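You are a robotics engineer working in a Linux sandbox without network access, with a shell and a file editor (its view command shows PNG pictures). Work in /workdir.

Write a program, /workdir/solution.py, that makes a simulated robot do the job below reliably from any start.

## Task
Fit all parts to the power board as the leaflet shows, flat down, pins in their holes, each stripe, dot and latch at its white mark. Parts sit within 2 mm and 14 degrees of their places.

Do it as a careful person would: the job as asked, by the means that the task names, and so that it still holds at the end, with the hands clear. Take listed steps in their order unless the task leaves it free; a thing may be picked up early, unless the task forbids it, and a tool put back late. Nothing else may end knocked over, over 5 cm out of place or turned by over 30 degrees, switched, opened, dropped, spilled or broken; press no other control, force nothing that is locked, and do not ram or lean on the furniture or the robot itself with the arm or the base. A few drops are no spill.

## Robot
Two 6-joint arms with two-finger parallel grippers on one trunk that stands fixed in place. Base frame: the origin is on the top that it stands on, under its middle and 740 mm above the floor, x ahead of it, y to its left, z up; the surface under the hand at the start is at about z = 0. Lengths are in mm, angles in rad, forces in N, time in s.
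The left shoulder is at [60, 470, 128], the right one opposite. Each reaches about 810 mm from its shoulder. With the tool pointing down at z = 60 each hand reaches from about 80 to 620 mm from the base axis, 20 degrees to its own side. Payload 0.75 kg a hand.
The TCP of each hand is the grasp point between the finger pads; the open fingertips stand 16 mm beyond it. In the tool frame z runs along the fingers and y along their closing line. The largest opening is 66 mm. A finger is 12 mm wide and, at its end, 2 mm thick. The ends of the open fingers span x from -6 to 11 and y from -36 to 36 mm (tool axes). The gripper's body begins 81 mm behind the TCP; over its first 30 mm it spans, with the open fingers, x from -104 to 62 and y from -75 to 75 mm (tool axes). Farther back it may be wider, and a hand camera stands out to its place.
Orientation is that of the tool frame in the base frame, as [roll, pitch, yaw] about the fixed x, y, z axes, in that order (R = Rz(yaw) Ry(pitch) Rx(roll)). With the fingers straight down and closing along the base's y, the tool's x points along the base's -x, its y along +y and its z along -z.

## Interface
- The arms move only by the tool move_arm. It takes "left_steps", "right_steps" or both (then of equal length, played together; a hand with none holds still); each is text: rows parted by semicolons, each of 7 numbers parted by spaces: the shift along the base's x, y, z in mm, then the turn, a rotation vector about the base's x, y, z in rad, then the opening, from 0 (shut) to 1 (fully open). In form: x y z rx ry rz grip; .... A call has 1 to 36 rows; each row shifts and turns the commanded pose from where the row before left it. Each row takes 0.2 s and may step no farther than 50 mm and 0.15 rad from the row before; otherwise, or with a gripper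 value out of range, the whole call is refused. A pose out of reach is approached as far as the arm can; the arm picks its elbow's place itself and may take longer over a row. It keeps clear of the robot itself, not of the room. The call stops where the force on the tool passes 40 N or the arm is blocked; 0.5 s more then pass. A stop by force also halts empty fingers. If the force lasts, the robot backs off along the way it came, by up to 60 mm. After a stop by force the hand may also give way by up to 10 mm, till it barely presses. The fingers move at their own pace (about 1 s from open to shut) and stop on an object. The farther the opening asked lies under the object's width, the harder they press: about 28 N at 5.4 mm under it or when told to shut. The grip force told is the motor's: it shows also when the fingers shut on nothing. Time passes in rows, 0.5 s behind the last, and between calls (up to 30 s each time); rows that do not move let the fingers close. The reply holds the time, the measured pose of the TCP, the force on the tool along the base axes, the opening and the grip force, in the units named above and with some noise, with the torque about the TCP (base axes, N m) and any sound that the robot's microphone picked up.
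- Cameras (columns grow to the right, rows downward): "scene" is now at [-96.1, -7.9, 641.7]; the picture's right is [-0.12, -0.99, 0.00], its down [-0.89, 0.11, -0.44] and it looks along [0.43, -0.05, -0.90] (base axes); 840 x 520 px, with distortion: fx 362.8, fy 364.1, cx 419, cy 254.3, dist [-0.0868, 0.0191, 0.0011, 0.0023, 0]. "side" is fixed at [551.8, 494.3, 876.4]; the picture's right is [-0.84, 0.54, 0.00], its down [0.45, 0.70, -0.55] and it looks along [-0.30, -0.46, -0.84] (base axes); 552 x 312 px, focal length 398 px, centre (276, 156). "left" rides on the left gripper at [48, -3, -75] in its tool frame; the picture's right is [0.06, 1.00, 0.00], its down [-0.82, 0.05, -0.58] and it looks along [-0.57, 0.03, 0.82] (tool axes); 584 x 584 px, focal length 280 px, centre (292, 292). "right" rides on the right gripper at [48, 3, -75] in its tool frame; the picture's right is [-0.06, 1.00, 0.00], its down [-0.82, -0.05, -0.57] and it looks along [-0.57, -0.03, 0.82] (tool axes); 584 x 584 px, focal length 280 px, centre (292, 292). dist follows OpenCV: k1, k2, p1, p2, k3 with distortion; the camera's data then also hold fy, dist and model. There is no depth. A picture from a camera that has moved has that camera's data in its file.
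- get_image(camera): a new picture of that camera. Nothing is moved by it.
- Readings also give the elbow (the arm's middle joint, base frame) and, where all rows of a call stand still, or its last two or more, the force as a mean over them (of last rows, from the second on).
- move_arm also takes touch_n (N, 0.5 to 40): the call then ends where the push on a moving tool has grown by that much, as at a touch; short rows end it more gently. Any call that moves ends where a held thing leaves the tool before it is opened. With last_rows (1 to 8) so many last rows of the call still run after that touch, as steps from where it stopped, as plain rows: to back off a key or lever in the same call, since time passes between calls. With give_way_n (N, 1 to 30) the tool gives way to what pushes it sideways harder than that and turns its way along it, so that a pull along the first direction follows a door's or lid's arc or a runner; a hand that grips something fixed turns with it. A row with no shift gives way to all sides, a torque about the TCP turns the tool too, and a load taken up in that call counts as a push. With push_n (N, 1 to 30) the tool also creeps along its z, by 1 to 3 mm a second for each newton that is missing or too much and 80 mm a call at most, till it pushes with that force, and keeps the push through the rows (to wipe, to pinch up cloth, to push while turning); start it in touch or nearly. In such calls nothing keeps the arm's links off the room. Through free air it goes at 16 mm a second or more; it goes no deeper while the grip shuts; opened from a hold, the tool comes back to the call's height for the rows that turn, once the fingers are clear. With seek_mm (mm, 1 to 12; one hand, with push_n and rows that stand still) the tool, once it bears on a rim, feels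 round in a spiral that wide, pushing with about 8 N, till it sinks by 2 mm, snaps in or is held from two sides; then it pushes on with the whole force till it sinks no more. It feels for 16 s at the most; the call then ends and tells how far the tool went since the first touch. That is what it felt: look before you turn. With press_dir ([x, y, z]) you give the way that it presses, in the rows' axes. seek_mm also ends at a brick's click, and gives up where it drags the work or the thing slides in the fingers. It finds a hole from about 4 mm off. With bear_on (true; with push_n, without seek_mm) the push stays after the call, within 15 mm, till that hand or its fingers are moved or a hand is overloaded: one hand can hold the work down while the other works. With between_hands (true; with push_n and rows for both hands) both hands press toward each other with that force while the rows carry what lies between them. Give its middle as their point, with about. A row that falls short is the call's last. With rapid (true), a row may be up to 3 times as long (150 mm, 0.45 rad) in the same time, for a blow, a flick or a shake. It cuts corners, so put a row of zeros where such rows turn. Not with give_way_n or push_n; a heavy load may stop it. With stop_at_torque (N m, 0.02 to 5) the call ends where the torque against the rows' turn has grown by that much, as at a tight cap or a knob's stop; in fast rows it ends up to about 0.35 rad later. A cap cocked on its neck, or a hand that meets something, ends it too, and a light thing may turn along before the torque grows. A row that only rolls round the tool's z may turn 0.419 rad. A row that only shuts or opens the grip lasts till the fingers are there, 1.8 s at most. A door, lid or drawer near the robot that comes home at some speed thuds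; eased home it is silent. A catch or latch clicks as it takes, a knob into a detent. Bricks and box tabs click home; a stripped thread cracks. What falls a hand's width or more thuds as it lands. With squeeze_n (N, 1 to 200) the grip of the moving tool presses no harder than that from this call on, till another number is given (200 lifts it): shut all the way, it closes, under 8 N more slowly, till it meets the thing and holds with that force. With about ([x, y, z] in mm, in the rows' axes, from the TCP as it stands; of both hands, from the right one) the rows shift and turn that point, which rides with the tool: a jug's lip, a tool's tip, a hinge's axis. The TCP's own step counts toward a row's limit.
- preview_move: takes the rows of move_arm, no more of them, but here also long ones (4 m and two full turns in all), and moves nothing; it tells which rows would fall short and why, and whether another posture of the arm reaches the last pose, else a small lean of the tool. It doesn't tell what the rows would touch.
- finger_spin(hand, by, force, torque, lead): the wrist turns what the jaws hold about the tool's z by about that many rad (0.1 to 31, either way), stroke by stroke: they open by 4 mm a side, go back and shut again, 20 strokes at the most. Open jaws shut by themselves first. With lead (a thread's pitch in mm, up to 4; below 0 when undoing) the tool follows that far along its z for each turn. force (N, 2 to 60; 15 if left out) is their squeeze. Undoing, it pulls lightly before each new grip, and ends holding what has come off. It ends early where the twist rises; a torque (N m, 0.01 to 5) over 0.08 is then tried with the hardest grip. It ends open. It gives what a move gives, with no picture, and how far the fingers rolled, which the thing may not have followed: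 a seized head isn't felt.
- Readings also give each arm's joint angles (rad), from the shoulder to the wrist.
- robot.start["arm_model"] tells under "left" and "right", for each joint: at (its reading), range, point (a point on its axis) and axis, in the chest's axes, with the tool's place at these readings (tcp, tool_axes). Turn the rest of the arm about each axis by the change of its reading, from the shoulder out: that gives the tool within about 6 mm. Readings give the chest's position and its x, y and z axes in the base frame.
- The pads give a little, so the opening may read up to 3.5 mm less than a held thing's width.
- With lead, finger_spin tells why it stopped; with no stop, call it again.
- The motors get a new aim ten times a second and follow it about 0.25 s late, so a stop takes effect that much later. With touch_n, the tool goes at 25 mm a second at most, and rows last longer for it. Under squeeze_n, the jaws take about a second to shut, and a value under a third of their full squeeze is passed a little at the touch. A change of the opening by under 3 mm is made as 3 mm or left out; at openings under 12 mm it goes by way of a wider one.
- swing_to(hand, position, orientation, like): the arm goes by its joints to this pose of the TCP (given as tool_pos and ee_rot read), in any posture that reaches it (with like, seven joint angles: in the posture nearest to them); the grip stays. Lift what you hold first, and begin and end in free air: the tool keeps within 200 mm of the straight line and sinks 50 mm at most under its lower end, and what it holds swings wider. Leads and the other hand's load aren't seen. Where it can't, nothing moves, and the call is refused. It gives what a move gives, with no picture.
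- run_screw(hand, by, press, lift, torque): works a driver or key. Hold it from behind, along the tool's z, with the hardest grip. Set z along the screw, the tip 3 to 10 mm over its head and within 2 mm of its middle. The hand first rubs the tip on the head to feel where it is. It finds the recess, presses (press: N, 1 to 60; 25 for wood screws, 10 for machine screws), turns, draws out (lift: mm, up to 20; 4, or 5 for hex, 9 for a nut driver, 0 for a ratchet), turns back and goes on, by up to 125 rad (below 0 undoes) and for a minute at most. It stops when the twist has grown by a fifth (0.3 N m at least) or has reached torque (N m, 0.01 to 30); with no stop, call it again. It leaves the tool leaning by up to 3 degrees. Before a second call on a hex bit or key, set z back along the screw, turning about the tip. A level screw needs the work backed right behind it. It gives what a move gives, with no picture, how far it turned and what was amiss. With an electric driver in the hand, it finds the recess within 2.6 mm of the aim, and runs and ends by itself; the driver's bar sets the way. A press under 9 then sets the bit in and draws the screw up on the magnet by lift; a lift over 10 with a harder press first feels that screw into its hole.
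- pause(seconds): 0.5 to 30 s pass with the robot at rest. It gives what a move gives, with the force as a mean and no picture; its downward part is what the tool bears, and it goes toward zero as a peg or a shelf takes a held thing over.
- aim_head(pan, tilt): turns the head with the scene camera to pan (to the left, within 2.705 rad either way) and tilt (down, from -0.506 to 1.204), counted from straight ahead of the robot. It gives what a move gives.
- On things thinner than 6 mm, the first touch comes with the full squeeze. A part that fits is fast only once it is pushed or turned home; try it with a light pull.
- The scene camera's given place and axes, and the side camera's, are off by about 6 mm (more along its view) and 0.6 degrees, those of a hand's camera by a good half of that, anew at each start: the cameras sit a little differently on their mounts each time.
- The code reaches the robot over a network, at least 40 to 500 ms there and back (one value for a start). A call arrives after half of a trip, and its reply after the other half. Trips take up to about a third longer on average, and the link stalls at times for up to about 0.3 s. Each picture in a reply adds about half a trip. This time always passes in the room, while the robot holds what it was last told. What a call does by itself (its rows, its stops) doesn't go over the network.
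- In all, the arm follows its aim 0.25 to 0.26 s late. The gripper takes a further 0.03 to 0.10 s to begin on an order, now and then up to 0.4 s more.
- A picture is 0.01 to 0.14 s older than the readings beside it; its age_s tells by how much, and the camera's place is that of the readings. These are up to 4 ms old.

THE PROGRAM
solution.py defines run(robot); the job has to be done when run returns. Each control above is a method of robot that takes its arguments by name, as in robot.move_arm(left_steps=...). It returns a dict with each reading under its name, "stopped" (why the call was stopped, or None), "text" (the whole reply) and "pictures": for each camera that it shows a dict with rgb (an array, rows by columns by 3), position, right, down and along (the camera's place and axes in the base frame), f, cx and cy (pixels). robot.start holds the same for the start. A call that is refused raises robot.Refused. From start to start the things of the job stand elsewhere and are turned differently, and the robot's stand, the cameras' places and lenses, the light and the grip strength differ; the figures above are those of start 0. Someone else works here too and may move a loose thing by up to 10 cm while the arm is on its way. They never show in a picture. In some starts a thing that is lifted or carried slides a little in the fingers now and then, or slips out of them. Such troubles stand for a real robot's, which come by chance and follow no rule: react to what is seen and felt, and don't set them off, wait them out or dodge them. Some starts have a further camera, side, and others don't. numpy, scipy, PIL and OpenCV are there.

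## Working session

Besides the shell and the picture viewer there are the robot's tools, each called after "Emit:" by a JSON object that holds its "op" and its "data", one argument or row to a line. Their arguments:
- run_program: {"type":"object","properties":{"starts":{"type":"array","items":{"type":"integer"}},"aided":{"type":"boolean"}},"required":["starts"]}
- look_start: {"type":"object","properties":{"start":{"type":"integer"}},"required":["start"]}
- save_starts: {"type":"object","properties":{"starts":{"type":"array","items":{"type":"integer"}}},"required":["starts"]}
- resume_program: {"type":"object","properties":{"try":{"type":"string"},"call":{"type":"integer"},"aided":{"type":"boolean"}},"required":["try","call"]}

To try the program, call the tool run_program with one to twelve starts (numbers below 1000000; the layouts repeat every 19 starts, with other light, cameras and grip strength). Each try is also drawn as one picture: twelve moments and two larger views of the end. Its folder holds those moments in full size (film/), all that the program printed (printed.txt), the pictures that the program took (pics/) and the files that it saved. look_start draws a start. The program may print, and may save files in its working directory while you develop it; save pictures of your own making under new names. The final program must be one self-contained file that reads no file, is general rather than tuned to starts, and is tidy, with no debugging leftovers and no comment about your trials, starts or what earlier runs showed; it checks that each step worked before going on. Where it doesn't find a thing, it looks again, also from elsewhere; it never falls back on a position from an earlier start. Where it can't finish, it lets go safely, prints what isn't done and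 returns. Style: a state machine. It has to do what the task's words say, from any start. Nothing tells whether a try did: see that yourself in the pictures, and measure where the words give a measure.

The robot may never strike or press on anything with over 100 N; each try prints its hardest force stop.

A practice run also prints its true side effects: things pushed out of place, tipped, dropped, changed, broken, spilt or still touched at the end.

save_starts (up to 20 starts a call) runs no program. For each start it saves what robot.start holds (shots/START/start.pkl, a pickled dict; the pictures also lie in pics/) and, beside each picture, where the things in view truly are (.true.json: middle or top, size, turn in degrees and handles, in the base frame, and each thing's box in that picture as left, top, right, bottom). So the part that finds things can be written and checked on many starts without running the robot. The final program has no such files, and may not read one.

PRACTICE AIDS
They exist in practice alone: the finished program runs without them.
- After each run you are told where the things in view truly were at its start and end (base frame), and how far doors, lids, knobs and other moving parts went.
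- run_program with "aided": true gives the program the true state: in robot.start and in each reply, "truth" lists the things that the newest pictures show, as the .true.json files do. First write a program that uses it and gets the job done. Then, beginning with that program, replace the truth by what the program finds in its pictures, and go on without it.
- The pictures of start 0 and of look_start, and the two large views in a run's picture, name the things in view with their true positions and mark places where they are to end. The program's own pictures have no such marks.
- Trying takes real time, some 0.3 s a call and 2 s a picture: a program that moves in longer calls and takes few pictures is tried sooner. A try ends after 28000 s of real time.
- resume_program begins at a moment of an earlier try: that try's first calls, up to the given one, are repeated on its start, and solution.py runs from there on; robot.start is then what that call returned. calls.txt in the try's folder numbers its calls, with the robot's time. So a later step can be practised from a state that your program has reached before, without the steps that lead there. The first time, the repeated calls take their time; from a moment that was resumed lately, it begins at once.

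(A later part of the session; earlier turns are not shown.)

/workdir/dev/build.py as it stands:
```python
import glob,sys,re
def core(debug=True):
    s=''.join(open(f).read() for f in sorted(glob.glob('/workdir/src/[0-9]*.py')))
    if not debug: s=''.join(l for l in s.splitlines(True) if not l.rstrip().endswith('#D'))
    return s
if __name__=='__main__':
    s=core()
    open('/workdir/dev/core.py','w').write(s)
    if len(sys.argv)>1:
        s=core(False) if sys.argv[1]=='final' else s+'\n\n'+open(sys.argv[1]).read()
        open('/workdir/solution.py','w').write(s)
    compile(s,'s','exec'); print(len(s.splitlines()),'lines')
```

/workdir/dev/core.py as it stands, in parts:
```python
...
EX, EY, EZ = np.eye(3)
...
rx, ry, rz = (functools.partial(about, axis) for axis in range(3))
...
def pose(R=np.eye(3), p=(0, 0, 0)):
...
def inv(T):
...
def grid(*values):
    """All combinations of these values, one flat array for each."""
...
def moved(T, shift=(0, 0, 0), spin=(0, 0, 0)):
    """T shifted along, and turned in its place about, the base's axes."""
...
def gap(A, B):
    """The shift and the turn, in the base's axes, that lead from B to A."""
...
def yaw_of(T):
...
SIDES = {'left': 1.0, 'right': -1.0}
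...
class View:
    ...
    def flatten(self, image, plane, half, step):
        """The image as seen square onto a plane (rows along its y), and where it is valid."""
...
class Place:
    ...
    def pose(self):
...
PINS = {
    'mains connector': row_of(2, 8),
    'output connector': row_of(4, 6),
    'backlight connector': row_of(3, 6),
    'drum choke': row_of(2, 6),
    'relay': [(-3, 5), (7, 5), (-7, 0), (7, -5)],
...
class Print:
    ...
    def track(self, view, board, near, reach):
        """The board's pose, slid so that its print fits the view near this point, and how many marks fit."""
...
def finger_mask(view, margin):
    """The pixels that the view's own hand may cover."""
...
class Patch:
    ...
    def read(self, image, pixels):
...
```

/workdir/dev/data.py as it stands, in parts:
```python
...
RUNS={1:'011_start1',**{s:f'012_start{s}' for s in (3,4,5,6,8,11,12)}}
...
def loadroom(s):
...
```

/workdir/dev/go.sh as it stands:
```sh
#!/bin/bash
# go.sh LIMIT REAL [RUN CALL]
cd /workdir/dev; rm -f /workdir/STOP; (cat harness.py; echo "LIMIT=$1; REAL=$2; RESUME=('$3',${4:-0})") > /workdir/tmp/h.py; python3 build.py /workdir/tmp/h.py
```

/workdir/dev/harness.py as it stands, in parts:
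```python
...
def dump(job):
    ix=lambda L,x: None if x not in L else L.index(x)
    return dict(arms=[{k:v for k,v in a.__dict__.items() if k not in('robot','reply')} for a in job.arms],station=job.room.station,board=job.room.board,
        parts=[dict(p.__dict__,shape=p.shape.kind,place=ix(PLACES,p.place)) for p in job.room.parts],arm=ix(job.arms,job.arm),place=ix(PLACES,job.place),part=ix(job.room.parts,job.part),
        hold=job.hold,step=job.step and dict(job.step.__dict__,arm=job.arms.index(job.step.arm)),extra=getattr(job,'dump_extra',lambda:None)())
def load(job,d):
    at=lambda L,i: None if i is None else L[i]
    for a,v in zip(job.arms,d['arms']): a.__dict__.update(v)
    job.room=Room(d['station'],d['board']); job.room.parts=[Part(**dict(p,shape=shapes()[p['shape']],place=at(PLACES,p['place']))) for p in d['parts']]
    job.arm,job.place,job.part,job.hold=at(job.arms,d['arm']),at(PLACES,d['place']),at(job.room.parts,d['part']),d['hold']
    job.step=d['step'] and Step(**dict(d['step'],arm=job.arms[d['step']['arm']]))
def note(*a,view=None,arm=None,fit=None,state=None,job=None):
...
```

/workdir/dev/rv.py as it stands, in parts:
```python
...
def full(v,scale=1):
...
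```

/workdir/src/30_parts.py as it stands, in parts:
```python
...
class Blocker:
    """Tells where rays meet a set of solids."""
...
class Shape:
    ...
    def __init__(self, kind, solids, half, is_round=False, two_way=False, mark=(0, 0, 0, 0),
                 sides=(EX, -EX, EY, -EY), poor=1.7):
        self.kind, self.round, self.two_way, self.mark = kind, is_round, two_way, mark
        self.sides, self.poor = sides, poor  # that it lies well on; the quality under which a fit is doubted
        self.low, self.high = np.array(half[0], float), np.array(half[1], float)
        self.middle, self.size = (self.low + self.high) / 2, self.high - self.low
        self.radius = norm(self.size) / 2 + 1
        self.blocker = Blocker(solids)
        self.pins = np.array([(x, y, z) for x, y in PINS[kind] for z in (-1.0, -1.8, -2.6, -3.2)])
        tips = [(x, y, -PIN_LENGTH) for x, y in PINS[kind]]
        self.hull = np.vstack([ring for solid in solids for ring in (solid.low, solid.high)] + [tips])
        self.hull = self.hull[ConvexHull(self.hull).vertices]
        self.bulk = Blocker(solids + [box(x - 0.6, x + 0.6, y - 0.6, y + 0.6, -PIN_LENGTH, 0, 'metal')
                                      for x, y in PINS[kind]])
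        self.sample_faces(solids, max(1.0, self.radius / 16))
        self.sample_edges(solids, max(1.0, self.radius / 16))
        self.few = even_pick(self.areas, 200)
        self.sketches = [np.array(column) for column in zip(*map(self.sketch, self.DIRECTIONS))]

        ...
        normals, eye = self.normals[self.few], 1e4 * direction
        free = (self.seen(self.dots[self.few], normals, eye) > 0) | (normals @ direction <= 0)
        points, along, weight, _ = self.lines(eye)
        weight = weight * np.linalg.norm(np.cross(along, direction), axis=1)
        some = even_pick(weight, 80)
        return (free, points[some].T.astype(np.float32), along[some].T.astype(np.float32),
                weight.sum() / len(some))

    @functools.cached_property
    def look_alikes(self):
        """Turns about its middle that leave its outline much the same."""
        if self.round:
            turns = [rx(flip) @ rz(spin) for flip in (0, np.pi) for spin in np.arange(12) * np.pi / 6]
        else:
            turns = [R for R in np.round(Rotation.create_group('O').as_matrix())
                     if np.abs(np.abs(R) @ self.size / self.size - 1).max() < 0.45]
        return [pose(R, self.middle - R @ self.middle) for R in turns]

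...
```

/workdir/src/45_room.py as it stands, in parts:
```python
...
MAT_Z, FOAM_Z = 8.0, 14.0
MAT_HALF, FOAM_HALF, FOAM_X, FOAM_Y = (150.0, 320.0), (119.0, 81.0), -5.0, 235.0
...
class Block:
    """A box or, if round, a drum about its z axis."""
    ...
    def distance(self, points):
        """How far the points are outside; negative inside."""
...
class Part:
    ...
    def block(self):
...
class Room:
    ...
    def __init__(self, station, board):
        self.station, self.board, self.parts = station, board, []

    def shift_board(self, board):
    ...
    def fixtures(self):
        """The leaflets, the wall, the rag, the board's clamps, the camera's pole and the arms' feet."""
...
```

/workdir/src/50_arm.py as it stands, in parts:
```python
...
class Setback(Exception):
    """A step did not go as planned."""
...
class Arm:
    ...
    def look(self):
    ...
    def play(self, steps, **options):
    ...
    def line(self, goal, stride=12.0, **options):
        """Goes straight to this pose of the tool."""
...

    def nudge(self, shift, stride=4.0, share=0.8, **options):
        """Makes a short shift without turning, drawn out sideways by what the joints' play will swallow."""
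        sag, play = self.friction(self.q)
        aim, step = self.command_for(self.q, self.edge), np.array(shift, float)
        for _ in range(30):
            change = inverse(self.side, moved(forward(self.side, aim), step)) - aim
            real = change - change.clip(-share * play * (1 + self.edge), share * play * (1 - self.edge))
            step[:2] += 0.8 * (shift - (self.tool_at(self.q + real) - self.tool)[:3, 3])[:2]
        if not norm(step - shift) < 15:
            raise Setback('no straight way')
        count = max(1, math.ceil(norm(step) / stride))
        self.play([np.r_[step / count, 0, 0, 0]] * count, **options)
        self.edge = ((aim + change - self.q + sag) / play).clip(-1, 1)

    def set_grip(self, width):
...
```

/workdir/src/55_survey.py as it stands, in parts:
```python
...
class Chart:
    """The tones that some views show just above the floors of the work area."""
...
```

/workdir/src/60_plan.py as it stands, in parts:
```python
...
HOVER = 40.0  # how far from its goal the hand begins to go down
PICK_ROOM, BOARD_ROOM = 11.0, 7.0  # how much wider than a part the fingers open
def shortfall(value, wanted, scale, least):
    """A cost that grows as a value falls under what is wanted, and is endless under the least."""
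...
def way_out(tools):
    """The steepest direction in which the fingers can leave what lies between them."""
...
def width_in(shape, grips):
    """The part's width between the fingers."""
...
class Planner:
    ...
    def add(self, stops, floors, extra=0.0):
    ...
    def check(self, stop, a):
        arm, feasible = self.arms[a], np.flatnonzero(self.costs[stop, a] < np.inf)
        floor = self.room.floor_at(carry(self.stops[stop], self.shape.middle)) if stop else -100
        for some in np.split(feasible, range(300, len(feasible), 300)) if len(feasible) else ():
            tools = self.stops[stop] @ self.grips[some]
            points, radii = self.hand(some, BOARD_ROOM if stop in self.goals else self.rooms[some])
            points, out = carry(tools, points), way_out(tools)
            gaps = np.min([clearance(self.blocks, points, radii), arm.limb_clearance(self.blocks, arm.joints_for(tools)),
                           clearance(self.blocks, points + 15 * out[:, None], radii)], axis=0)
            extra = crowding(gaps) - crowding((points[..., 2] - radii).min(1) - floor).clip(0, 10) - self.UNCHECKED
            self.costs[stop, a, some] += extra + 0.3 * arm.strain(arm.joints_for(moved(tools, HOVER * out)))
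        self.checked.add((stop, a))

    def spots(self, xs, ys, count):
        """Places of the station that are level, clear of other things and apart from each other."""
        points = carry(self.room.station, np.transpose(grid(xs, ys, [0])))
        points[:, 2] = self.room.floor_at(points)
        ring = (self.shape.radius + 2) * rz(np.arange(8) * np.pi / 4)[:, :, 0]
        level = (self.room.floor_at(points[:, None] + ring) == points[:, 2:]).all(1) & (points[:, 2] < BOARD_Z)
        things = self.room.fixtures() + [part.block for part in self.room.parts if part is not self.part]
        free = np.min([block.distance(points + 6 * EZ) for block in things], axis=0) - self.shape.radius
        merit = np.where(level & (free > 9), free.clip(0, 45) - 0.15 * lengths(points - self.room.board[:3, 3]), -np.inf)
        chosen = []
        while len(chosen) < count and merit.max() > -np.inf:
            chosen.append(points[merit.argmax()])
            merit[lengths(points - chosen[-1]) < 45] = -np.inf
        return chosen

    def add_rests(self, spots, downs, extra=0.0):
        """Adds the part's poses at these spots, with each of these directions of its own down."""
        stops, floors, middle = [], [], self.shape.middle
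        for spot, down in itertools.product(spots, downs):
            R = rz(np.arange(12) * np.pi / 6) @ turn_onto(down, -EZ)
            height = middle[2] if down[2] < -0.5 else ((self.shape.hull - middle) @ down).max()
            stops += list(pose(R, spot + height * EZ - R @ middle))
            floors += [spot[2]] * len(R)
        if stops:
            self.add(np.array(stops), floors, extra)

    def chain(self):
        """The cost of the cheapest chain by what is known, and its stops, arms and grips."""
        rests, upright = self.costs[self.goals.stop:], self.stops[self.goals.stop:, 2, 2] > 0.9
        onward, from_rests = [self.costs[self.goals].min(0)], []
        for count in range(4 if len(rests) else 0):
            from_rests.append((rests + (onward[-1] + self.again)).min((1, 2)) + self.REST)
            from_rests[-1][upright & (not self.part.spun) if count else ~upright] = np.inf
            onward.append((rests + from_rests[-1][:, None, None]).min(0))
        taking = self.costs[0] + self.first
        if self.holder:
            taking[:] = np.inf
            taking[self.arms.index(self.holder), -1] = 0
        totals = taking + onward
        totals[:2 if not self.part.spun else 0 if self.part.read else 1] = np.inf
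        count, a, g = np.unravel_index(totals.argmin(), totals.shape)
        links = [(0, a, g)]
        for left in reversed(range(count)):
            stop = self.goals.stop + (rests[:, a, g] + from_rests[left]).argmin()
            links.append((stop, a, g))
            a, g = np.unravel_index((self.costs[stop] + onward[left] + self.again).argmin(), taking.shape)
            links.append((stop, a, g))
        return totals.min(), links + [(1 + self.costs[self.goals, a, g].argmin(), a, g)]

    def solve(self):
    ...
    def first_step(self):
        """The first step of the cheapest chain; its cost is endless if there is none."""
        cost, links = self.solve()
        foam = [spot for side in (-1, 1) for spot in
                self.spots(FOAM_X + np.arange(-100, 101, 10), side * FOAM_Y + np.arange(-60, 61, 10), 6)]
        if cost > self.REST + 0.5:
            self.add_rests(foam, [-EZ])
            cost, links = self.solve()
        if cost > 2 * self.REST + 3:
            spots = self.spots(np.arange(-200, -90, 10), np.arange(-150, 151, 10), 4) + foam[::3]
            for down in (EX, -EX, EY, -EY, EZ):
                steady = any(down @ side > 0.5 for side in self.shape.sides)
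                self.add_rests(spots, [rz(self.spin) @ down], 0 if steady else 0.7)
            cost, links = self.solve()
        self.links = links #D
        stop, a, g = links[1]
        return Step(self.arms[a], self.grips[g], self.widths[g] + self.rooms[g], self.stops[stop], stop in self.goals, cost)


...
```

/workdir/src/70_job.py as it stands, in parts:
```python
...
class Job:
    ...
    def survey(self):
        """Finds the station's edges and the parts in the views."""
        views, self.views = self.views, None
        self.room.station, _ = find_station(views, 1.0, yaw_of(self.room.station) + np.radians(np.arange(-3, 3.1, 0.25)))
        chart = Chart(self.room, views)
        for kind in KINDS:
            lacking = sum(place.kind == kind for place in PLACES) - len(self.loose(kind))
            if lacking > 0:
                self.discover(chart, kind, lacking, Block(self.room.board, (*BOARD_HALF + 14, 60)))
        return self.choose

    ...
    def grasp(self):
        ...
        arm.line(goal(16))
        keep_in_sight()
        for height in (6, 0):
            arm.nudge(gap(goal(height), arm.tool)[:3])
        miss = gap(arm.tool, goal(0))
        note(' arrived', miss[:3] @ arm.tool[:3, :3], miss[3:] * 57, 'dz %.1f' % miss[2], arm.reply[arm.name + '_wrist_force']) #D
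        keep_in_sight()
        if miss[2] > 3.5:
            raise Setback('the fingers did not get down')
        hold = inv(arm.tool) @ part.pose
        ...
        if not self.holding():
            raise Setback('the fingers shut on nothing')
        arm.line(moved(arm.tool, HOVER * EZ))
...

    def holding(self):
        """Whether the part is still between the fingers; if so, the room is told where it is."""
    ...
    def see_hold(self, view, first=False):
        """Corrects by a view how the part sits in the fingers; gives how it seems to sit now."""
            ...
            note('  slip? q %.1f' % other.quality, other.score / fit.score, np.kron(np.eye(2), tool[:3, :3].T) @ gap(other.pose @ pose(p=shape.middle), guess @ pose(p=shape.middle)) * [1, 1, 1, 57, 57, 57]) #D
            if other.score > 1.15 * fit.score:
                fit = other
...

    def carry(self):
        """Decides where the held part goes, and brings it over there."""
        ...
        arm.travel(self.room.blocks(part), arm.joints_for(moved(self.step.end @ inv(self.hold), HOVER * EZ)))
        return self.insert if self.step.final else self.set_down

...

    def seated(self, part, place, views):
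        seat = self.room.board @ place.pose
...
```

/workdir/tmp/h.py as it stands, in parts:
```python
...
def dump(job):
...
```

```bash
cd /workdir/src; python3 - <<'E'
import re
def sub(f,a,b,cnt=1):
    s=open(f).read(); assert s.count(a)>=1,(f,a); open(f,'w').write(s.replace(a,b,cnt))
sub('55_survey.py','''@functools.cache
def likelihood_of''','''def find_slits(views, station):
    """The slits that the foams have for pins, as blocks with their x along the slit."""
    step, slits = 0.25, []
    for side in SIDES.values():
        plane, dark, weights = station @ pose(p=(FOAM_X, side * FOAM_Y, FOAM_Z)), 0.0, 1e-3
        for view in views:
            red, valid = view.flatten(view.rgb[..., 0], plane, FOAM_HALF, step)
            hidden, _ = view.flatten(finger_mask(view, 6).astype(np.uint8), plane, FOAM_HALF, step)
            ray = view.pose[:3, 3] - plane[:3, 3]
            weight = (valid & (hidden == 0)) * (250 * ray[2] / (ray @ ray)) ** 4
            dark, weights = dark + weight * (1 - (red / (cv2.medianBlur(red, 41) + 1.0)) ** 2.2).clip(0), weights + weight
        for x, y, w, h, area in cv2.connectedComponentsWithStats((dark > 0.45 * weights).astype(np.uint8))[2]:
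            if 1.6 < min(w, h) * step < 3.6 and 6.5 < max(w, h) * step < 32 and area > 0.75 * w * h:
                middle = np.array([x + (w - 1) / 2, y + (h - 1) / 2]) * step - FOAM_HALF
                slits.append(Block(plane @ pose(rz((h > w) * np.pi / 2), (*middle, 0)), (max(w, h) * step / 2, 1.2, 4)))
    return slits


@functools.cache
def likelihood_of''')
sub('45_room.py','''        self.station, self.board, self.parts = station, board, []
''','''        self.station, self.board, self.parts, self.slits = station, board, [], []
        self.failures = []  # the tool's poses at which a step went wrong
''')
sub('30_parts.py','''        self.blocker = Blocker(solids)
''','''        self.stands = np.ptp(PINS[kind], axis=0).min() >= 10  # on its own pins
        self.blocker = Blocker(solids)
''')
sub('60_plan.py','''            self.costs[stop, a, some] += extra''','''            for failure in self.room.failures:
                extra += 3 * np.exp(-(((tools - failure) / (0.4, 0.4, 0.4, 10)) ** 2).sum((1, 2)))
            self.costs[stop, a, some] += extra''')
sub('60_plan.py','''    def spots(self, xs, ys, count):''','''    def free_round(self, points):
        """How much room the part would have at these points of the floor."""
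        things = self.room.fixtures() + [part.block for part in self.room.parts if part is not self.part]
        return np.min([block.distance(points + 6 * EZ) for block in things], axis=0) - self.shape.radius

    def spots(self, xs, ys, count):''')
sub('60_plan.py','''        things = self.room.fixtures() + [part.block for part in self.room.parts if part is not self.part]
        free = np.min([block.distance(points + 6 * EZ) for block in things], axis=0) - self.shape.radius
        merit''','''        for slit in self.room.slits:
            level &= slit.distance(points) > self.shape.radius
        free = self.free_round(points)
        merit''')
sub('60_plan.py','''            height = middle[2] if down[2] < -0.5 else ((self.shape.hull - middle) @ down).max()
            stops += list(pose(R, spot + height * EZ - R @ middle))
''','''            stops += list(pose(R, spot + ((self.shape.hull - middle) @ down).max() * EZ - R @ middle))
''')
sub('60_plan.py','''    def chain(self):''','''    def add_slits(self):
        """Adds the poses in which the part stands on the foam with its pins in slits."""
        pins, stops, slack = np.insert(PINS[self.shape.kind], 2, 0, axis=1), [], []
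        for slit, angle in itertools.product(self.room.slits, (0, np.pi)):
            T = slit.pose @ pose(rz(angle)) @ pose(p=-pins[0] * EY)
            sunk = np.min([other.distance(carry(T, pins)) for other in self.room.slits], axis=0) < -0.6
            if sunk.all() and self.free_round(T[:3, 3]) > 0:
                stops.append(T)
                slack.append(slit.half[0] + pins[0, 0])
        if stops:
            self.add(np.array(stops), np.full(len(stops), FOAM_Z), shortfall(np.array(slack), 3.5, 3, 0)[:, None])

    def chain(self):''')
sub('60_plan.py','''        if cost > self.REST + 0.5:
            self.add_rests(foam, [-EZ])
            cost, links = self.solve()
        if cost > 2 * self.REST + 3:
            spots = self.spots(np.arange(-200, -90, 10), np.arange(-150, 151, 10), 4) + foam[::3]
''','''        near = self.spots(np.arange(-200, -90, 10), np.arange(-150, 151, 10), 4)
        if cost > self.REST + 0.5:
            if self.shape.stands:
                self.add_rests(foam + near, [-EZ])
            else:
                self.add_slits()
            cost, links = self.solve()
        if cost > 2 * self.REST + 3:
''')
sub('60_plan.py','''self.add_rests(spots, [rz''','''self.add_rests(near + foam[::3], [rz''')
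sub('50_arm.py','''    def nudge(self, shift, stride=4.0, share=0.8, **options):''','''    def nudge(self, shift, stride=4.0, share=0.8, rest=0, **options):''')
sub('50_arm.py','''0, 0, 0]] * count, **options)''','''0, 0, 0]] * count + [np.zeros(6)] * rest, **options)''')
sub('70_job.py','''        chart = Chart(self.room, views)
''','''        self.room.slits = find_slits(views, self.room.station)
        note('slits', len(self.room.slits)) #D
        chart = Chart(self.room, views)
''')
s=open('70_job.py').read()
a=s.index("        return self.insert if self.step.final else self.set_down"); b=s.index("    def seated(")
s=s[:a]+'''        if self.step.final:
            return self.insert
        return self.stand if self.step.end[2, 2] > 0.9 and not part.shape.stands else self.set_down

    def let_go(self, room):
        arm = self.arm
        self.holding()
        before = arm.tool #D
        arm.set_grip(width_in(self.part.shape, inv(self.hold)) + room)
        self.hold = None
        self.holding()
        opened = arm.tool #D
        goal = moved(arm.tool, 12 * way_out(arm.tool))
        arm.line(goal)
        note(' let go', arm.opening, gap(opened, before)[:3], 'lift', gap(arm.tool, goal) * [1, 1, 1, 57, 57, 57]) #D
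        arm.line(moved(goal, (HOVER - 12) * way_out(goal)))

    def way_to(self, end, view):
        """The tool's pose at which the held part would be at end, and the part's way there."""
        hold = self.see_hold(view)
        note(' miss', gap(self.arm.tool @ hold, end) * [1, 1, 1, 57, 57, 57], self.arm.reply[self.arm.name + '_wrist_force']) #D
        return end @ inv(hold), gap(end, self.arm.tool @ hold)[:3]

    def set_down(self):
        """Rests the part on a floor, so that it can be taken another way."""
        arm, end = self.arm, self.step.end
        arm.line(moved(self.way_to(end, arm.look())[0], 14 * EZ))
        goal = self.way_to(end, arm.look())[0]
        for height in (4, -0.7):
            arm.nudge((gap(goal, arm.tool)[2] + height) * EZ)
        note(' down', gap(arm.tool @ self.hold, end) * [1, 1, 1, 57, 57, 57], arm.reply[arm.name + '_wrist_force']) #D
        self.let_go(PICK_ROOM)
        self.setbacks[self.place] += 0.5
        return self.choose

    def feed(self, aim):
        """Lowers the part, slides it to and fro till its pins drop in, and pushes it home."""
        arm, down = self.arm, [0, 0, -1]
        arm.line(moved(aim()[0], 17 * EZ))
        for height in (8, 2):
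            arm.nudge(aim()[1] + height * EZ)
        for attempt in range(12):
            way = aim()[1]
            if way[2] > -1.5:
                note('in after', attempt) #D
                return arm.play([np.zeros(6)] * 4, push_n=7, press_dir=down)
            beyond = min(0.4 * attempt, 2.2) * rz(2.6 * attempt)[:, 0]
            arm.nudge(way * (1, 1, 0) + beyond, stride=0.7, rest=6, push_n=4, press_dir=down)
        self.room.failures.append(arm.tool)
        raise Setback('the pins did not drop in')

    def stand(self):
        """Stands the part in a slit of the foam, so that it can be taken from above."""
        self.feed(lambda: self.way_to(self.step.end, self.arm.look()))
        self.let_go(PICK_ROOM)
        self.setbacks[self.place] += 0.5
        return self.choose

    def insert(self):
        """Puts the part into its holes, by the print round them."""
        on_board = inv(self.room.board) @ self.step.end

        def aim():
            view = self.arm.look()
            board, count = self.print.track(view, self.room.board, carry(self.room.board, on_board[:3, 3]), 3)
            note(' board', count, gap(board @ on_board, self.room.board @ on_board)[[0, 1, 5]] * [1, 1, 57]) #D
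            if count < 3:
                raise Setback('the print is not to be seen')
            self.room.shift_board(board)
            return self.way_to(board @ on_board, view)

        self.feed(aim)
        self.let_go(BOARD_ROOM)
        return self.check

'''+s[b:]
s=s.replace("if other.score > 1.15 * fit.score:","if other.score > 1.15 * fit.score and other.quality > shape.poor - 0.4:")
s=s.replace("""            raise Setback('the fingers did not get down')""","""            self.room.failures.append(goal(0))
            raise Setback('the fingers did not get down')""")
s=s.replace("""            raise Setback('the fingers shut on nothing')""","""            self.room.failures.append(goal(0))
            raise Setback('the fingers shut on nothing')""")
open('70_job.py','w').write(s)
sub('../dev/harness.py',"station=job.room.station,","slits=[(b.pose,b.half) for b in job.room.slits],failures=job.room.failures,station=job.room.station,")
sub('../dev/harness.py',"    job.arm,job.place,job.part,job.hold=","    job.room.slits=[Block(*b) for b in d['slits']]; job.room.failures=d['failures']\n    job.arm,job.place,job.part,job.hold=")
E
cd ../dev; export PYTHONPATH=.:$PYTHONPATH; python3 build.py; cat > ../tmp/foam3.py <<'E'
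from data import *
for s in sorted(RUNS):
    room,V,arms=loadroom(s); t=time.time(); S=find_slits(V,room.station)
    L=[(*carry(inv(room.station),b.pose[:3,3])[:2],2*b.half[0]) for b in S]
    print(s,len(S),'%.1fs'%(time.time()-t),' '.join('%.1f'%l[2] for l in sorted(L,key=lambda l:l[2])))
E
python3 ../tmp/foam3.py; cat ../tmp/p1.py
```

```text
2197 lines
1 18 5.0s 7.2 7.5 7.5 7.5 8.5 10.2 12.2 12.5 12.5 12.5 13.2 13.5 14.5 17.2 22.5 24.8 28.8 28.8
2 17 5.6s 7.5 7.5 7.8 8.5 10.5 12.5 12.5 12.8 13.5 13.8 14.8 17.5 20.8 22.8 25.0 28.5 28.8
3 15 5.5s 6.8 7.2 10.5 12.2 12.2 12.5 12.5 13.0 13.5 17.2 20.0 22.5 25.0 25.0 28.2
4 17 5.4s 6.8 7.5 7.8 7.8 8.5 9.8 12.0 12.2 12.2 12.5 12.8 14.5 17.2 20.2 22.2 24.2 28.0
5 19 4.6s 7.2 7.5 7.8 7.8 8.5 10.2 12.2 12.2 13.0 13.5 14.5 15.0 15.2 17.5 20.5 22.5 24.2 28.2 28.5
6 12 4.5s 10.5 12.0 12.2 12.2 12.5 12.8 13.0 13.2 19.2 22.5 24.8 28.2
7 15 5.3s 6.8 7.0 7.0 7.5 8.5 10.2 11.5 12.0 12.2 13.8 17.0 20.0 22.2 24.2 24.5
8 18 5.4s 7.5 7.5 7.8 8.0 8.8 10.0 12.0 12.2 12.5 12.5 13.0 14.5 15.5 15.5 20.8 24.5 24.8 28.0
11 17 5.9s 7.2 7.2 7.5 7.5 8.2 10.2 12.2 12.2 12.2 12.5 13.2 14.2 17.0 20.2 24.5 24.5 28.5
12 23 5.4s 7.5 7.5 7.5 7.5 8.5 9.5 9.5 9.8 11.0 12.5 12.5 12.5 12.8 13.5 14.8 15.8 15.8 17.5 20.5 22.8 25.0 25.0 28.5
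13 20 5.7s 6.8 7.0 7.2 7.2 7.5 10.5 12.2 12.5 12.8 12.8 13.2 13.2 13.8 17.5 20.0 22.5 25.0 25.0 28.2 28.2
14 19 5.9s 7.2 7.2 7.5 8.0 8.0 8.8 10.5 12.5 12.5 12.5 12.8 13.5 14.2 15.8 15.8 20.5 25.0 25.2 28.5
15 18 5.7s 6.8 7.8 10.2 11.5 11.8 12.0 12.0 12.2 13.2 15.0 15.0 17.2 18.8 22.5 24.2 24.8 27.8 28.5
16 18 5.6s 7.5 7.5 7.5 8.5 10.5 12.2 12.5 12.5 12.5 13.5 14.5 15.5 15.8 17.2 20.5 22.5 25.0 28.5
17 15 5.5s 7.5 7.5 7.8 10.5 12.2 12.2 12.5 12.5 13.2 13.5 14.8 20.8 24.8 28.2 28.8
18 19 5.5s 7.0 7.2 7.2 7.5 8.0 12.5 12.5 12.5 12.5 13.2 13.5 14.5 17.2 20.5 22.8 24.5 24.8 28.2 28.5
from data import *
SH=shapes(); rng=np.random.default_rng(0)
for s in sorted(RUNS)[int(sys.argv[1])::2]:
    room,V,arms=loadroom(s); t=time.process_time(); line=''; n=0; worst=0
    room.parts=[Part(SH[k],T,q,named=True) for k,T,q in pickle.load(open(f'/workdir/tmp/parts{s}.pkl','rb'))]
    for p in room.parts:
        d=(carry(p.pose,p.shape.hull)[:,2]-room.floor_at(p.middle)).min()
        if d<0 and abs(p.pose[2,2])<0.4: p.pose=moved(p.pose,(0,0,min(-d,2.5)))
    for place in PLACES:
        c=[p for p in room.parts if p.shape.kind==place.kind and not p.place]
        if not c: continue
        goal=room.board@place.pose; part=min(c,key=lambda p:norm(p.middle-goal[:3,3])); w=''; tilt=np.degrees(np.arccos(part.pose[2,2])); at=part.middle
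        part.spun=place.kind!='drum choke' or tilt>45
        for k in range(6):
            part.read=part.pose[2,2]>0.8; t1=time.process_time()
            st=plan(room,arms,part,place,rng); worst=max(worst,time.process_time()-t1)
            if k==0: cost=st.cost; g=st.grip
            if st.cost==np.inf: w+='FAIL'; break
            w+=st.arm.name[0]; part.pose=st.end; n+=1; part.spun|=st.end[2,2]<0.7
            if st.final: w+='%d'%round(np.degrees(np.arccos(-st.grip[2,2]))); break
        line+=f' {w}'
        if 'FAIL' in w or cost>15: print('   ',s,place.label,w,'%.1f'%cost,'tilt %.0f'%tilt,at.round(),abs(g[:3,1]).round(1))
        part.pose=goal; part.place=place
    print(s,n,'%.0fs/%.1f'%(time.process_time()-t,worst),line,flush=True)
```

```bash
cd /workdir/src; python3 - <<'E'
s=open('55_survey.py').read()
a=s.index("def find_slits("); b=s.index("@functools.cache\ndef likelihood_of")
s=s[:a]+'''# The slits that the left and the right foam have for pins, each by its middle and its extent.
SLITS = {
    1: [(-85, 54, 0, 8), (0, 54, 22.5, 0), (85, 56.5, 26, 0), (85, 49.5, 11, 0), (-85, 0, 22.5, 0), (-5, 0, 0, 13),
        (5, 0, 0, 13), (85, 0, 0, 10), (-83, -49, 10, 0), (-7, -54, 0, 10), (7, -54, 0, 10), (73, -54, 0, 20),
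        (97, -54, 0, 15)],
    -1: [(-85, 54, 0, 6), (0, 54, 0, 5), (87.5, 54, 0, 26), (80.5, 54, 0, 11), (-85, 0, 5, 0), (0, 0, 5, 0),
         (-85, -54, 0, 12), (0, -54, 0, 5), (85, -54, 0, 18)],
}


def find_slits(views, station, side):
    """The slits of one foam, laid over the dark lines in the views, as blocks with their x along them."""
    plane, step, dark, weights = station @ pose(p=(FOAM_X, side * FOAM_Y, FOAM_Z)), 0.5, 0.0, 1e-3
    for view in views:
        red, valid = view.flatten(view.rgb[..., 0], plane, FOAM_HALF, step)
        hidden, _ = view.flatten(finger_mask(view, 6).astype(np.uint8), plane, FOAM_HALF, step)
        ray = view.pose[:3, 3] - plane[:3, 3]
        weight = (valid & (hidden == 0)) * (250 * ray[2] / (ray @ ray)) ** 4
        dark, weights = dark + weight * (1 - red / (cv2.medianBlur(red, 21) + 1.0)).clip(0), weights + weight
    dark = cv2.GaussianBlur((dark / weights).astype(np.float32), (0, 0), 1.5)
    points = np.array([(x + t * dx, y + t * dy, 0) for x, y, dx, dy in SLITS[side] for t in np.linspace(-0.5, 0.5, 7)])
    best = pose()
    for reach in (8, 1.5, 0.4):
        x, y, angle = grid(*[np.linspace(-reach, reach, 17)] * 3)
        trials = best @ pose(rz(angle / 300), np.c_[x, y, 0 * x])
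        pixels = ((carry(trials, points)[..., :2] + FOAM_HALF) / step).astype(np.float32)
        best = trials[cv2.remap(dark, pixels, None, cv2.INTER_CUBIC).sum(1).argmax()]
    note('slits', best[:2, 3], '%.2f' % np.degrees(yaw_of(best)), '%.2f' % cv2.remap(dark, pixels, None, cv2.INTER_CUBIC).mean(1).max()) #D
    return [Block(plane @ best @ pose(rz(math.atan2(dy, dx)), (x, y, 0)), ((dx + dy) / 2 + 1.2, 1.2, 4))
            for x, y, dx, dy in SLITS[side]]


'''+s[b:]
open('55_survey.py','w').write(s)
s=open('70_job.py').read()
s=s.replace("""        self.room.slits = find_slits(views, self.room.station)
        note('slits', len(self.room.slits)) #D
""","""        self.room.slits = [slit for side in SLITS for slit in find_slits(views, self.room.station, side)]
""")
open('70_job.py','w').write(s)
E
cd ../dev; export PYTHONPATH=.:$PYTHONPATH; python3 build.py; cat > ../tmp/foam3.py <<'E'
from data import *
import core
core.note=lambda *a,**k: print(*a[1:],end=' | ')
for s in sorted(RUNS):
    room,V,arms=loadroom(s); t=time.time(); print(s,end=' '); S=[b for side in SLITS for b in find_slits(V,room.station,side)]
    print('%.1fs'%(time.time()-t)); pickle.dump([(b.pose,b.half) for b in S],open(f'/workdir/tmp/slits{s}.pkl','wb'))
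E
python3 ../tmp/foam3.py; sed -i "s|^    for p in room.parts:\$|    room.slits=[Block(*b) for b in pickle.load(open(f'/workdir/tmp/slits{s}.pkl','rb'))]\n    for p in room.parts:|" ../tmp/p1.py; (python3 ../tmp/p1.py 0 > ../tmp/o0.txt & python3 ../tmp/p1.py 1 > ../tmp/o1.txt; wait); cat ../tmp/o0.txt ../tmp/o1.txt
```

```text
2210 lines
1 [-1.05  0.47] 0.19 0.39 | [-0.52  0.19] -0.05 0.44 | 1.4s
2 [-1.14 -0.95] 0.23 0.46 | [ 0.09 -1.29] 0.04 0.43 | 1.3s
3 [0.1  0.38] 0.22 0.43 | [1.29 0.63] 0.16 0.28 | 1.2s
4 [ 0.42 -0.57] 0.15 0.36 | [ 0.42 -0.71] 0.12 0.41 | 1.2s
5 [-0.29 -0.24] 0.06 0.35 | [-0.24 -0.57] -0.01 0.54 | 1.1s
6 [-0.27  1.67] 0.06 0.40 | [-0.1  -1.67] -0.38 0.27 | 1.0s
7 [-1.    0.38] 0.11 0.29 | [-1.14  0.14] -0.07 0.36 | 1.0s
8 [-0.95 -0.24] 0.55 0.39 | [ 0.24 -1.  ] -0.05 0.50 | 1.0s
11 [ 0.58 -0.62] 0.10 0.32 | [ 1.05 -0.95] -0.08 0.45 | 1.0s
12 [-1.58 -0.72] 0.35 0.58 | [ 0.86 -1.24] 0.21 0.48 | 1.0s
13 [-1.29 -0.  ] 0.14 0.46 | [-1.24 -0.27] -0.07 0.37 | 1.0s
14 [-0.32  0.86] 0.16 0.46 | [-0.19  0.24] -0.08 0.47 | 1.0s
15 [-0.86  0.24] 0.19 0.37 | [-1.76 -1.49] -0.54 0.28 | 1.0s
16 [-0.24 -0.48] 0.11 0.44 | [ 0.81 -1.19] 0.04 0.47 | 1.0s
17 [0.05 1.  ] 0.21 0.35 | [0.81 0.1 ] -0.03 0.45 | 1.0s
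18 [-0.09  0.24] 0.30 0.42 | [ 1.   -0.24] -0.07 0.42 | 1.0s
1 32 6s/0.9  ll0 r0 rr0 rr0 l0 l0 ll0 l0 lr0 l0 rrr0 rrr0 rrr0 lrr0 rrr0 ll0
3 33 6s/1.0  lll0 rr0 rr0 lll0 l0 l0 ll0 lll0 l0 r0 r0 r0 rr0 rrr0 lll0 r0 lll0
5 38 10s/1.0  ll0 rr0 rrr0 rll10 lrr0 lll0 rr10 l0 l20 l0 rr0 r0 rrr0 rrr0 lrr0 rr0 lll0
    7 C3 rrr0 17.0 tilt 86 [ 467. -240.    7.] [0.3 0.3 0.9]
7 34 10s/1.2  lll0 rr0 rr0 rrr0 l10 l0 rll0 lll0 l0 l0 lrr0 rrr0 rl0 rrr0 l0 r0 l0
11 35 6s/1.0  ll0 rr0 rr0 rrr0 lll0 l0 rr10 ll0 llr0 l0 rrr0 rr0 r0 rr0 ll10 rrr0 l0
13 35 9s/1.0  ll0 rrr0 rr0 rrr0 l0 l0 l0 lll0 l10 l0 r0 r0 rrr0 rrr0 lll10 lrr0 lll0
15 37 9s/1.1  lll0 rr0 rrr0 rrr0 l20 lll0 lll0 lll0 l0 l0 llr0 r0 rrr0 rr0 l0 r0 lll0
17 33 7s/1.1  l10 rr0 rr0 rrr0 l10 l0 lll10 l0 l0 lll0 r10 r0 r0 rrr0 llr0 rll0 lll0
2 27 4s/0.9  l10 r0 rr0 ll0 l0 l0 lll0 l0 l0 l0 r0 r0 r0 rr0 lll0 rr0 lll0
    4 C3 FAIL inf tilt 89 [517.  43.   6.] [0.1 1.  0. ]
4 33 8s/0.9  lrl0 rrr0 rr0 rrr0 l10 l0 ll0 l0 llr0 r10 r0 FAIL rr0 rrr0 lrr0 r0 lll0
6 31 6s/1.0  ll0 rrr0 r0 rrr0 l0 l0 rll0 lll0 l10 l0 r0 r0 rr0 rr0 ll10 rr0 ll0
    8 C5 rrr10 17.6 tilt 78 [ 468. -333.   10.] [0.4 0.9 0.1]
8 36 11s/1.1  lll0 rr0 rr10 rrr0 ll0 llr0 l10 lll10 l10 l0 rrr0 rrr0 r10 rrr10 l10 r0 lll0
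12 42 9s/1.1  lll0 rr0 rrr0 rrr0 l0 lll0 ll0 lll0 l10 rrr0 rrr0 rrr0 rr0 rrr0 lll10 r0 lll0
    14 CN2 rrr0 15.7 tilt 75 [ 491. -369.    9.] [1.  0.1 0.2]
14 35 7s/1.1  lll0 rrr0 rr0 rrr0 l0 l0 rrr10 lrr10 l10 l10 r0 r0 rrr0 rr0 lrr0 rrr0 l0
16 37 9s/1.2  lll0 rr0 rr0 lll10 l10 lll0 rrr10 l0 r0 r10 r0 rrr0 rrr0 rrr0 lrr0 rrr0 l0
18 41 11s/1.2  l0 rrr0 rr0 lrr0 l0 l0 lll0 lll0 l0 lll0 rrr0 rrr0 rrr0 rr0 lll0 rll0 lll0
```

```bash
cd /workdir/dev; export PYTHONPATH=.:$PYTHONPATH; ./go.sh 17 1500
```

```text
2261 lines
```

Emit:
{"op": "run_program", "data": {
  "starts": [1,4,2,8]
}}

```text
start 1: the program ran to its end; ended at 824 s after 516 calls; force stops 0; side effects: pb drum is still touched; picture: runs/015_start1/film.png
truly, at the start (base frame, mm): power board middle [360.0, -40.0, 19.0], turned -90.0 degrees; mains connector middle [185.0, 190.0, 5.0], turned -109.0 degrees; output connector middle [441.0, -329.0, 18.0], turned -90.0 degrees; backlight connector middle [261.0, -451.0, 5.0], turned -168.0 degrees; relay middle [173.0, 120.0, 10.0], turned -78.0 degrees; drum choke middle [240.0, -36.0, 15.0], turned -97.0 degrees; film capacitor middle [202.0, 41.0, 10.0], turned 71.0 degrees; film capacitor middle [355.0, 249.0, 22.0], turned 0.0 degrees; line choke middle [355.0, 195.0, 23.0], turned -90.0 degrees; small transformer middle [326.0, 138.0, 21.0], turned -123.0 degrees; large transformer middle [490.0, 138.0, 24.0], turned 146.0 degrees; small capacitor middle [152.0, -369.0, 7.0], turned 24.0 degrees; small capacitor middle [499.0, -116.0, 14.0], turned 103.0 degrees; small capacitor middle [471.0, -369.0, 8.0], turned -180.0 degrees; small capacitor middle [515.0, -325.0, 12.0], turned 66.0 degrees; heat sink middle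 [484.0, 244.0, 27.0], turned 103.0 degrees
truly, at the end (base frame, mm): power board middle [360.0, -40.0, 19.0], turned -90.0 degrees; mains connector middle [309.0, 60.0, 28.0], turned -90.0 degrees; output connector middle [392.0, -144.0, 28.0], turned 180.0 degrees; backlight connector middle [327.0, -144.0, 28.0], turned 180.0 degrees; relay middle [173.0, 120.0, 10.0], turned -78.0 degrees; drum choke middle [270.0, -329.0, 24.0], turned 143.0 degrees; film capacitor middle [199.0, 41.0, 9.0], turned 80.0 degrees; film capacitor middle [355.0, 249.0, 22.0], turned 0.0 degrees; line choke middle [355.0, 195.0, 23.0], turned -90.0 degrees; small transformer middle [326.0, 137.0, 21.0], turned -123.0 degrees; large transformer middle [490.0, 137.0, 24.0], turned 146.0 degrees; small capacitor middle [152.0, -369.0, 7.0], turned 24.0 degrees; small capacitor middle [499.0, -116.0, 14.0], turned 103.0 degrees; small capacitor middle [471.0, -369.0, 8.0], turned -177.0 degrees; heat sink middle [483.0, 244.0, 27.0], turned 102.0 degrees; heat sink middle [512.0, -277.0, 16.0], turned -152.0 degrees
fitted 3 setbacks 10.5 cpu 69

start 4: the program ran to its end; ended at 991 s after 749 calls; force stops 0; side effects: none; picture: runs/015_start4/film.png
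truly, at the start (base frame, mm): power board middle [360.0, -40.0, 19.0], turned -90.0 degrees; mains connector middle [252.0, 295.0, 6.0], turned -166.0 degrees; output connector middle [498.0, -323.0, 13.0], turned -124.0 degrees; backlight connector middle [299.0, -399.0, 5.0], turned -90.0 degrees; relay middle [121.0, 151.0, 10.0], turned 130.0 degrees; drum choke middle [195.0, -227.0, 7.0], turned -165.0 degrees; film capacitor middle [219.0, 73.0, 14.0], turned 9.0 degrees; film capacitor middle [355.0, 249.0, 22.0], turned 0.0 degrees; line choke middle [355.0, 195.0, 23.0], turned -90.0 degrees; small transformer middle [484.0, -28.0, 19.0], turned 166.0 degrees; large transformer middle [517.0, 178.0, 20.0], turned 30.0 degrees; small capacitor middle [150.0, -301.0, 7.0], turned -38.0 degrees; small capacitor middle [520.0, 37.0, 6.0], turned 151.0 degrees; small capacitor middle [355.0, -275.0, 22.0], turned 0.0 degrees; small capacitor middle [343.0, -431.0, 7.0], turned 92.0 degrees; heat sink middle [410.0, 308.0, 9.0], turned 179.0 degrees
truly, at the end (base frame, mm): power board middle [360.0, -40.0, 19.0], turned -90.0 degrees; mains connector middle [310.0, 60.0, 28.0], turned -91.0 degrees; output connector middle [393.0, -144.0, 28.0], turned 180.0 degrees; backlight connector middle [328.0, -145.0, 28.0], turned -180.0 degrees; relay middle [367.0, 20.0, 30.0], turned -91.0 degrees; drum choke middle [310.0, -66.0, 30.0], turned 91.0 degrees; film capacitor middle [352.0, 58.0, 32.0], turned 90.0 degrees; film capacitor middle [412.0, 20.0, 32.0], turned 90.0 degrees; line choke middle [401.0, 59.0, 33.0], turned 90.0 degrees; small transformer middle [314.0, 18.0, 31.0], turned -90.0 degrees; large transformer middle [358.0, -66.0, 35.0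], turned -90.0 degrees; small capacitor middle [150.0, -301.0, 7.0], turned -38.0 degrees; small capacitor middle [520.0, 37.0, 6.0], turned 151.0 degrees; small capacitor middle [411.0, -109.0, 32.0], turned -91.0 degrees; small capacitor middle [343.0, -431.0, 7.0], turned 92.0 degrees; heat sink middle [410.0, 308.0, 9.0], turned 179.0 degrees
fitted 10 setbacks 7.0 cpu 101

start 2: the program ran to its end; ended at 923 s after 531 calls; force stops 0; side effects: pb backlight is still touched; picture: runs/015_start2/film.png
truly, at the start (base frame, mm): power board middle [360.0, 10.0, 19.0], turned -90.0 degrees; mains connector middle [204.0, 296.0, 8.0], turned -104.0 degrees; output connector middle [318.0, -269.0, 19.0], turned -11.0 degrees; backlight connector middle [188.0, -274.0, 5.0], turned -131.0 degrees; relay middle [270.0, 191.0, 20.0], turned 0.0 degrees; drum choke middle [218.0, 148.0, 14.0], turned 170.0 degrees; film capacitor middle [240.0, 16.0, 14.0], turned 80.0 degrees; film capacitor middle [355.0, 299.0, 22.0], turned 0.0 degrees; line choke middle [355.0, 245.0, 23.0], turned -90.0 degrees; small transformer middle [388.0, 197.0, 21.0], turned -90.0 degrees; large transformer middle [488.0, 194.0, 24.0], turned 108.0 degrees; small capacitor middle [209.0, -346.0, 7.0], turned -77.0 degrees; small capacitor middle [321.0, -178.0, 23.0], turned 0.0 degrees; small capacitor middle [355.0, -225.0, 22.0], turned 0.0 degrees; small capacitor middle [506.0, -316.0, 13.0], turned -175.0 degrees; heat sink middle [466.0, 361.0, 9.0], turned -24.0 degrees
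truly, at the end (base frame, mm): power board middle [373.0, 35.0, 19.0], turned -88.0 degrees; mains connector middle [319.0, 134.0, 28.0], turned -88.0 degrees; output connector middle [338.0, -249.0, 19.0], turned -10.0 degrees; backlight connector middle [438.0, -279.0, 23.0], turned 90.0 degrees; relay middle [278.0, 211.0, 20.0], turned 1.0 degrees; drum choke middle [162.0, 168.0, 7.0], turned -9.0 degrees; film capacitor middle [252.0, 39.0, 14.0], turned 81.0 degrees; film capacitor middle [359.0, 320.0, 22.0], turned 1.0 degrees; line choke middle [360.0, 267.0, 23.0], turned -88.0 degrees; small transformer middle [395.0, 219.0, 21.0], turned -88.0 degrees; large transformer middle [495.0, 220.0, 24.0], turned 108.0 degrees; small capacitor middle [209.0, -346.0, 7.0], turned -77.0 degrees; small capacitor middle [338.0, -157.0, 22.0], turned 2.0 degrees; small capacitor middle [152.0, -107.0, 7.0], turned 115.0 degrees; small capacitor middle [507.0, -332.0, 7.0], turned -174.0 degrees; heat sink middle [464.0, 375.0, 9.0], turned -12.0 degrees
fitted 1 setbacks 17 cpu 76

start 8: the program ran to its end; ended at 1003 s after 678 calls; force stops 0; side effects: none; picture: runs/015_start8/film.png
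truly, at the start (base frame, mm): power board middle [253.0, -42.0, 19.0], turned -159.0 degrees; mains connector middle [155.0, 126.0, 7.0], turned 93.0 degrees; output connector middle [324.0, -379.0, 6.0], turned 17.0 degrees; backlight connector middle [222.0, -409.0, 5.0], turned 8.0 degrees; relay middle [50.0, 79.0, 10.0], turned 26.0 degrees; drum choke middle [145.0, -220.0, 6.0], turned -87.0 degrees; film capacitor middle [153.0, 273.0, 11.0], turned 0.0 degrees; film capacitor middle [390.0, 301.0, 12.0], turned -174.0 degrees; line choke middle [470.0, 259.0, 12.0], turned 94.0 degrees; small transformer middle [453.0, 128.0, 19.0], turned -13.0 degrees; large transformer middle [390.0, 141.0, 25.0], turned -90.0 degrees; small capacitor middle [94.0, -291.0, 7.0], turned 17.0 degrees; small capacitor middle [451.0, -16.0, 14.0], turned -108.0 degrees; small capacitor middle [281.0, -366.0, 11.0], turned 172.0 degrees; small capacitor middle [470.0, -323.0, 10.0], turned -140.0 degrees; heat sink middle [354.0, 306.0, 9.0], turned -20.0 degrees
truly, at the end (base frame, mm): power board middle [253.0, -42.0, 19.0], turned -159.0 degrees; mains connector middle [328.0, 41.0, 28.0], turned -159.0 degrees; output connector middle [167.0, -109.0, 28.0], turned 111.0 degrees; backlight connector middle [144.0, -49.0, 28.0], turned 111.0 degrees; relay middle [311.0, -26.0, 30.0], turned -159.0 degrees; drum choke middle [210.0, -5.0, 30.0], turned 14.0 degrees; film capacitor middle [152.0, 273.0, 10.0], turned 0.0 degrees; film capacitor middle [343.0, 2.0, 32.0], turned 21.0 degrees; line choke middle [360.0, -43.0, 33.0], turned -158.0 degrees; small transformer middle [453.0, 128.0, 19.0], turned -13.0 degrees; large transformer middle [390.0, 141.0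, 25.0], turned -90.0 degrees; small capacitor middle [94.0, -291.0, 7.0], turned 17.0 degrees; small capacitor middle [451.0, -15.0, 14.0], turned -108.0 degrees; small capacitor middle [282.0, -366.0, 10.0], turned 174.0 degrees; small capacitor middle [470.0, -323.0, 9.0], turned -148.0 degrees; heat sink middle [354.0, 306.0, 9.0], turned -20.0 degrees
fitted 7 setbacks 10.5 cpu 86
```

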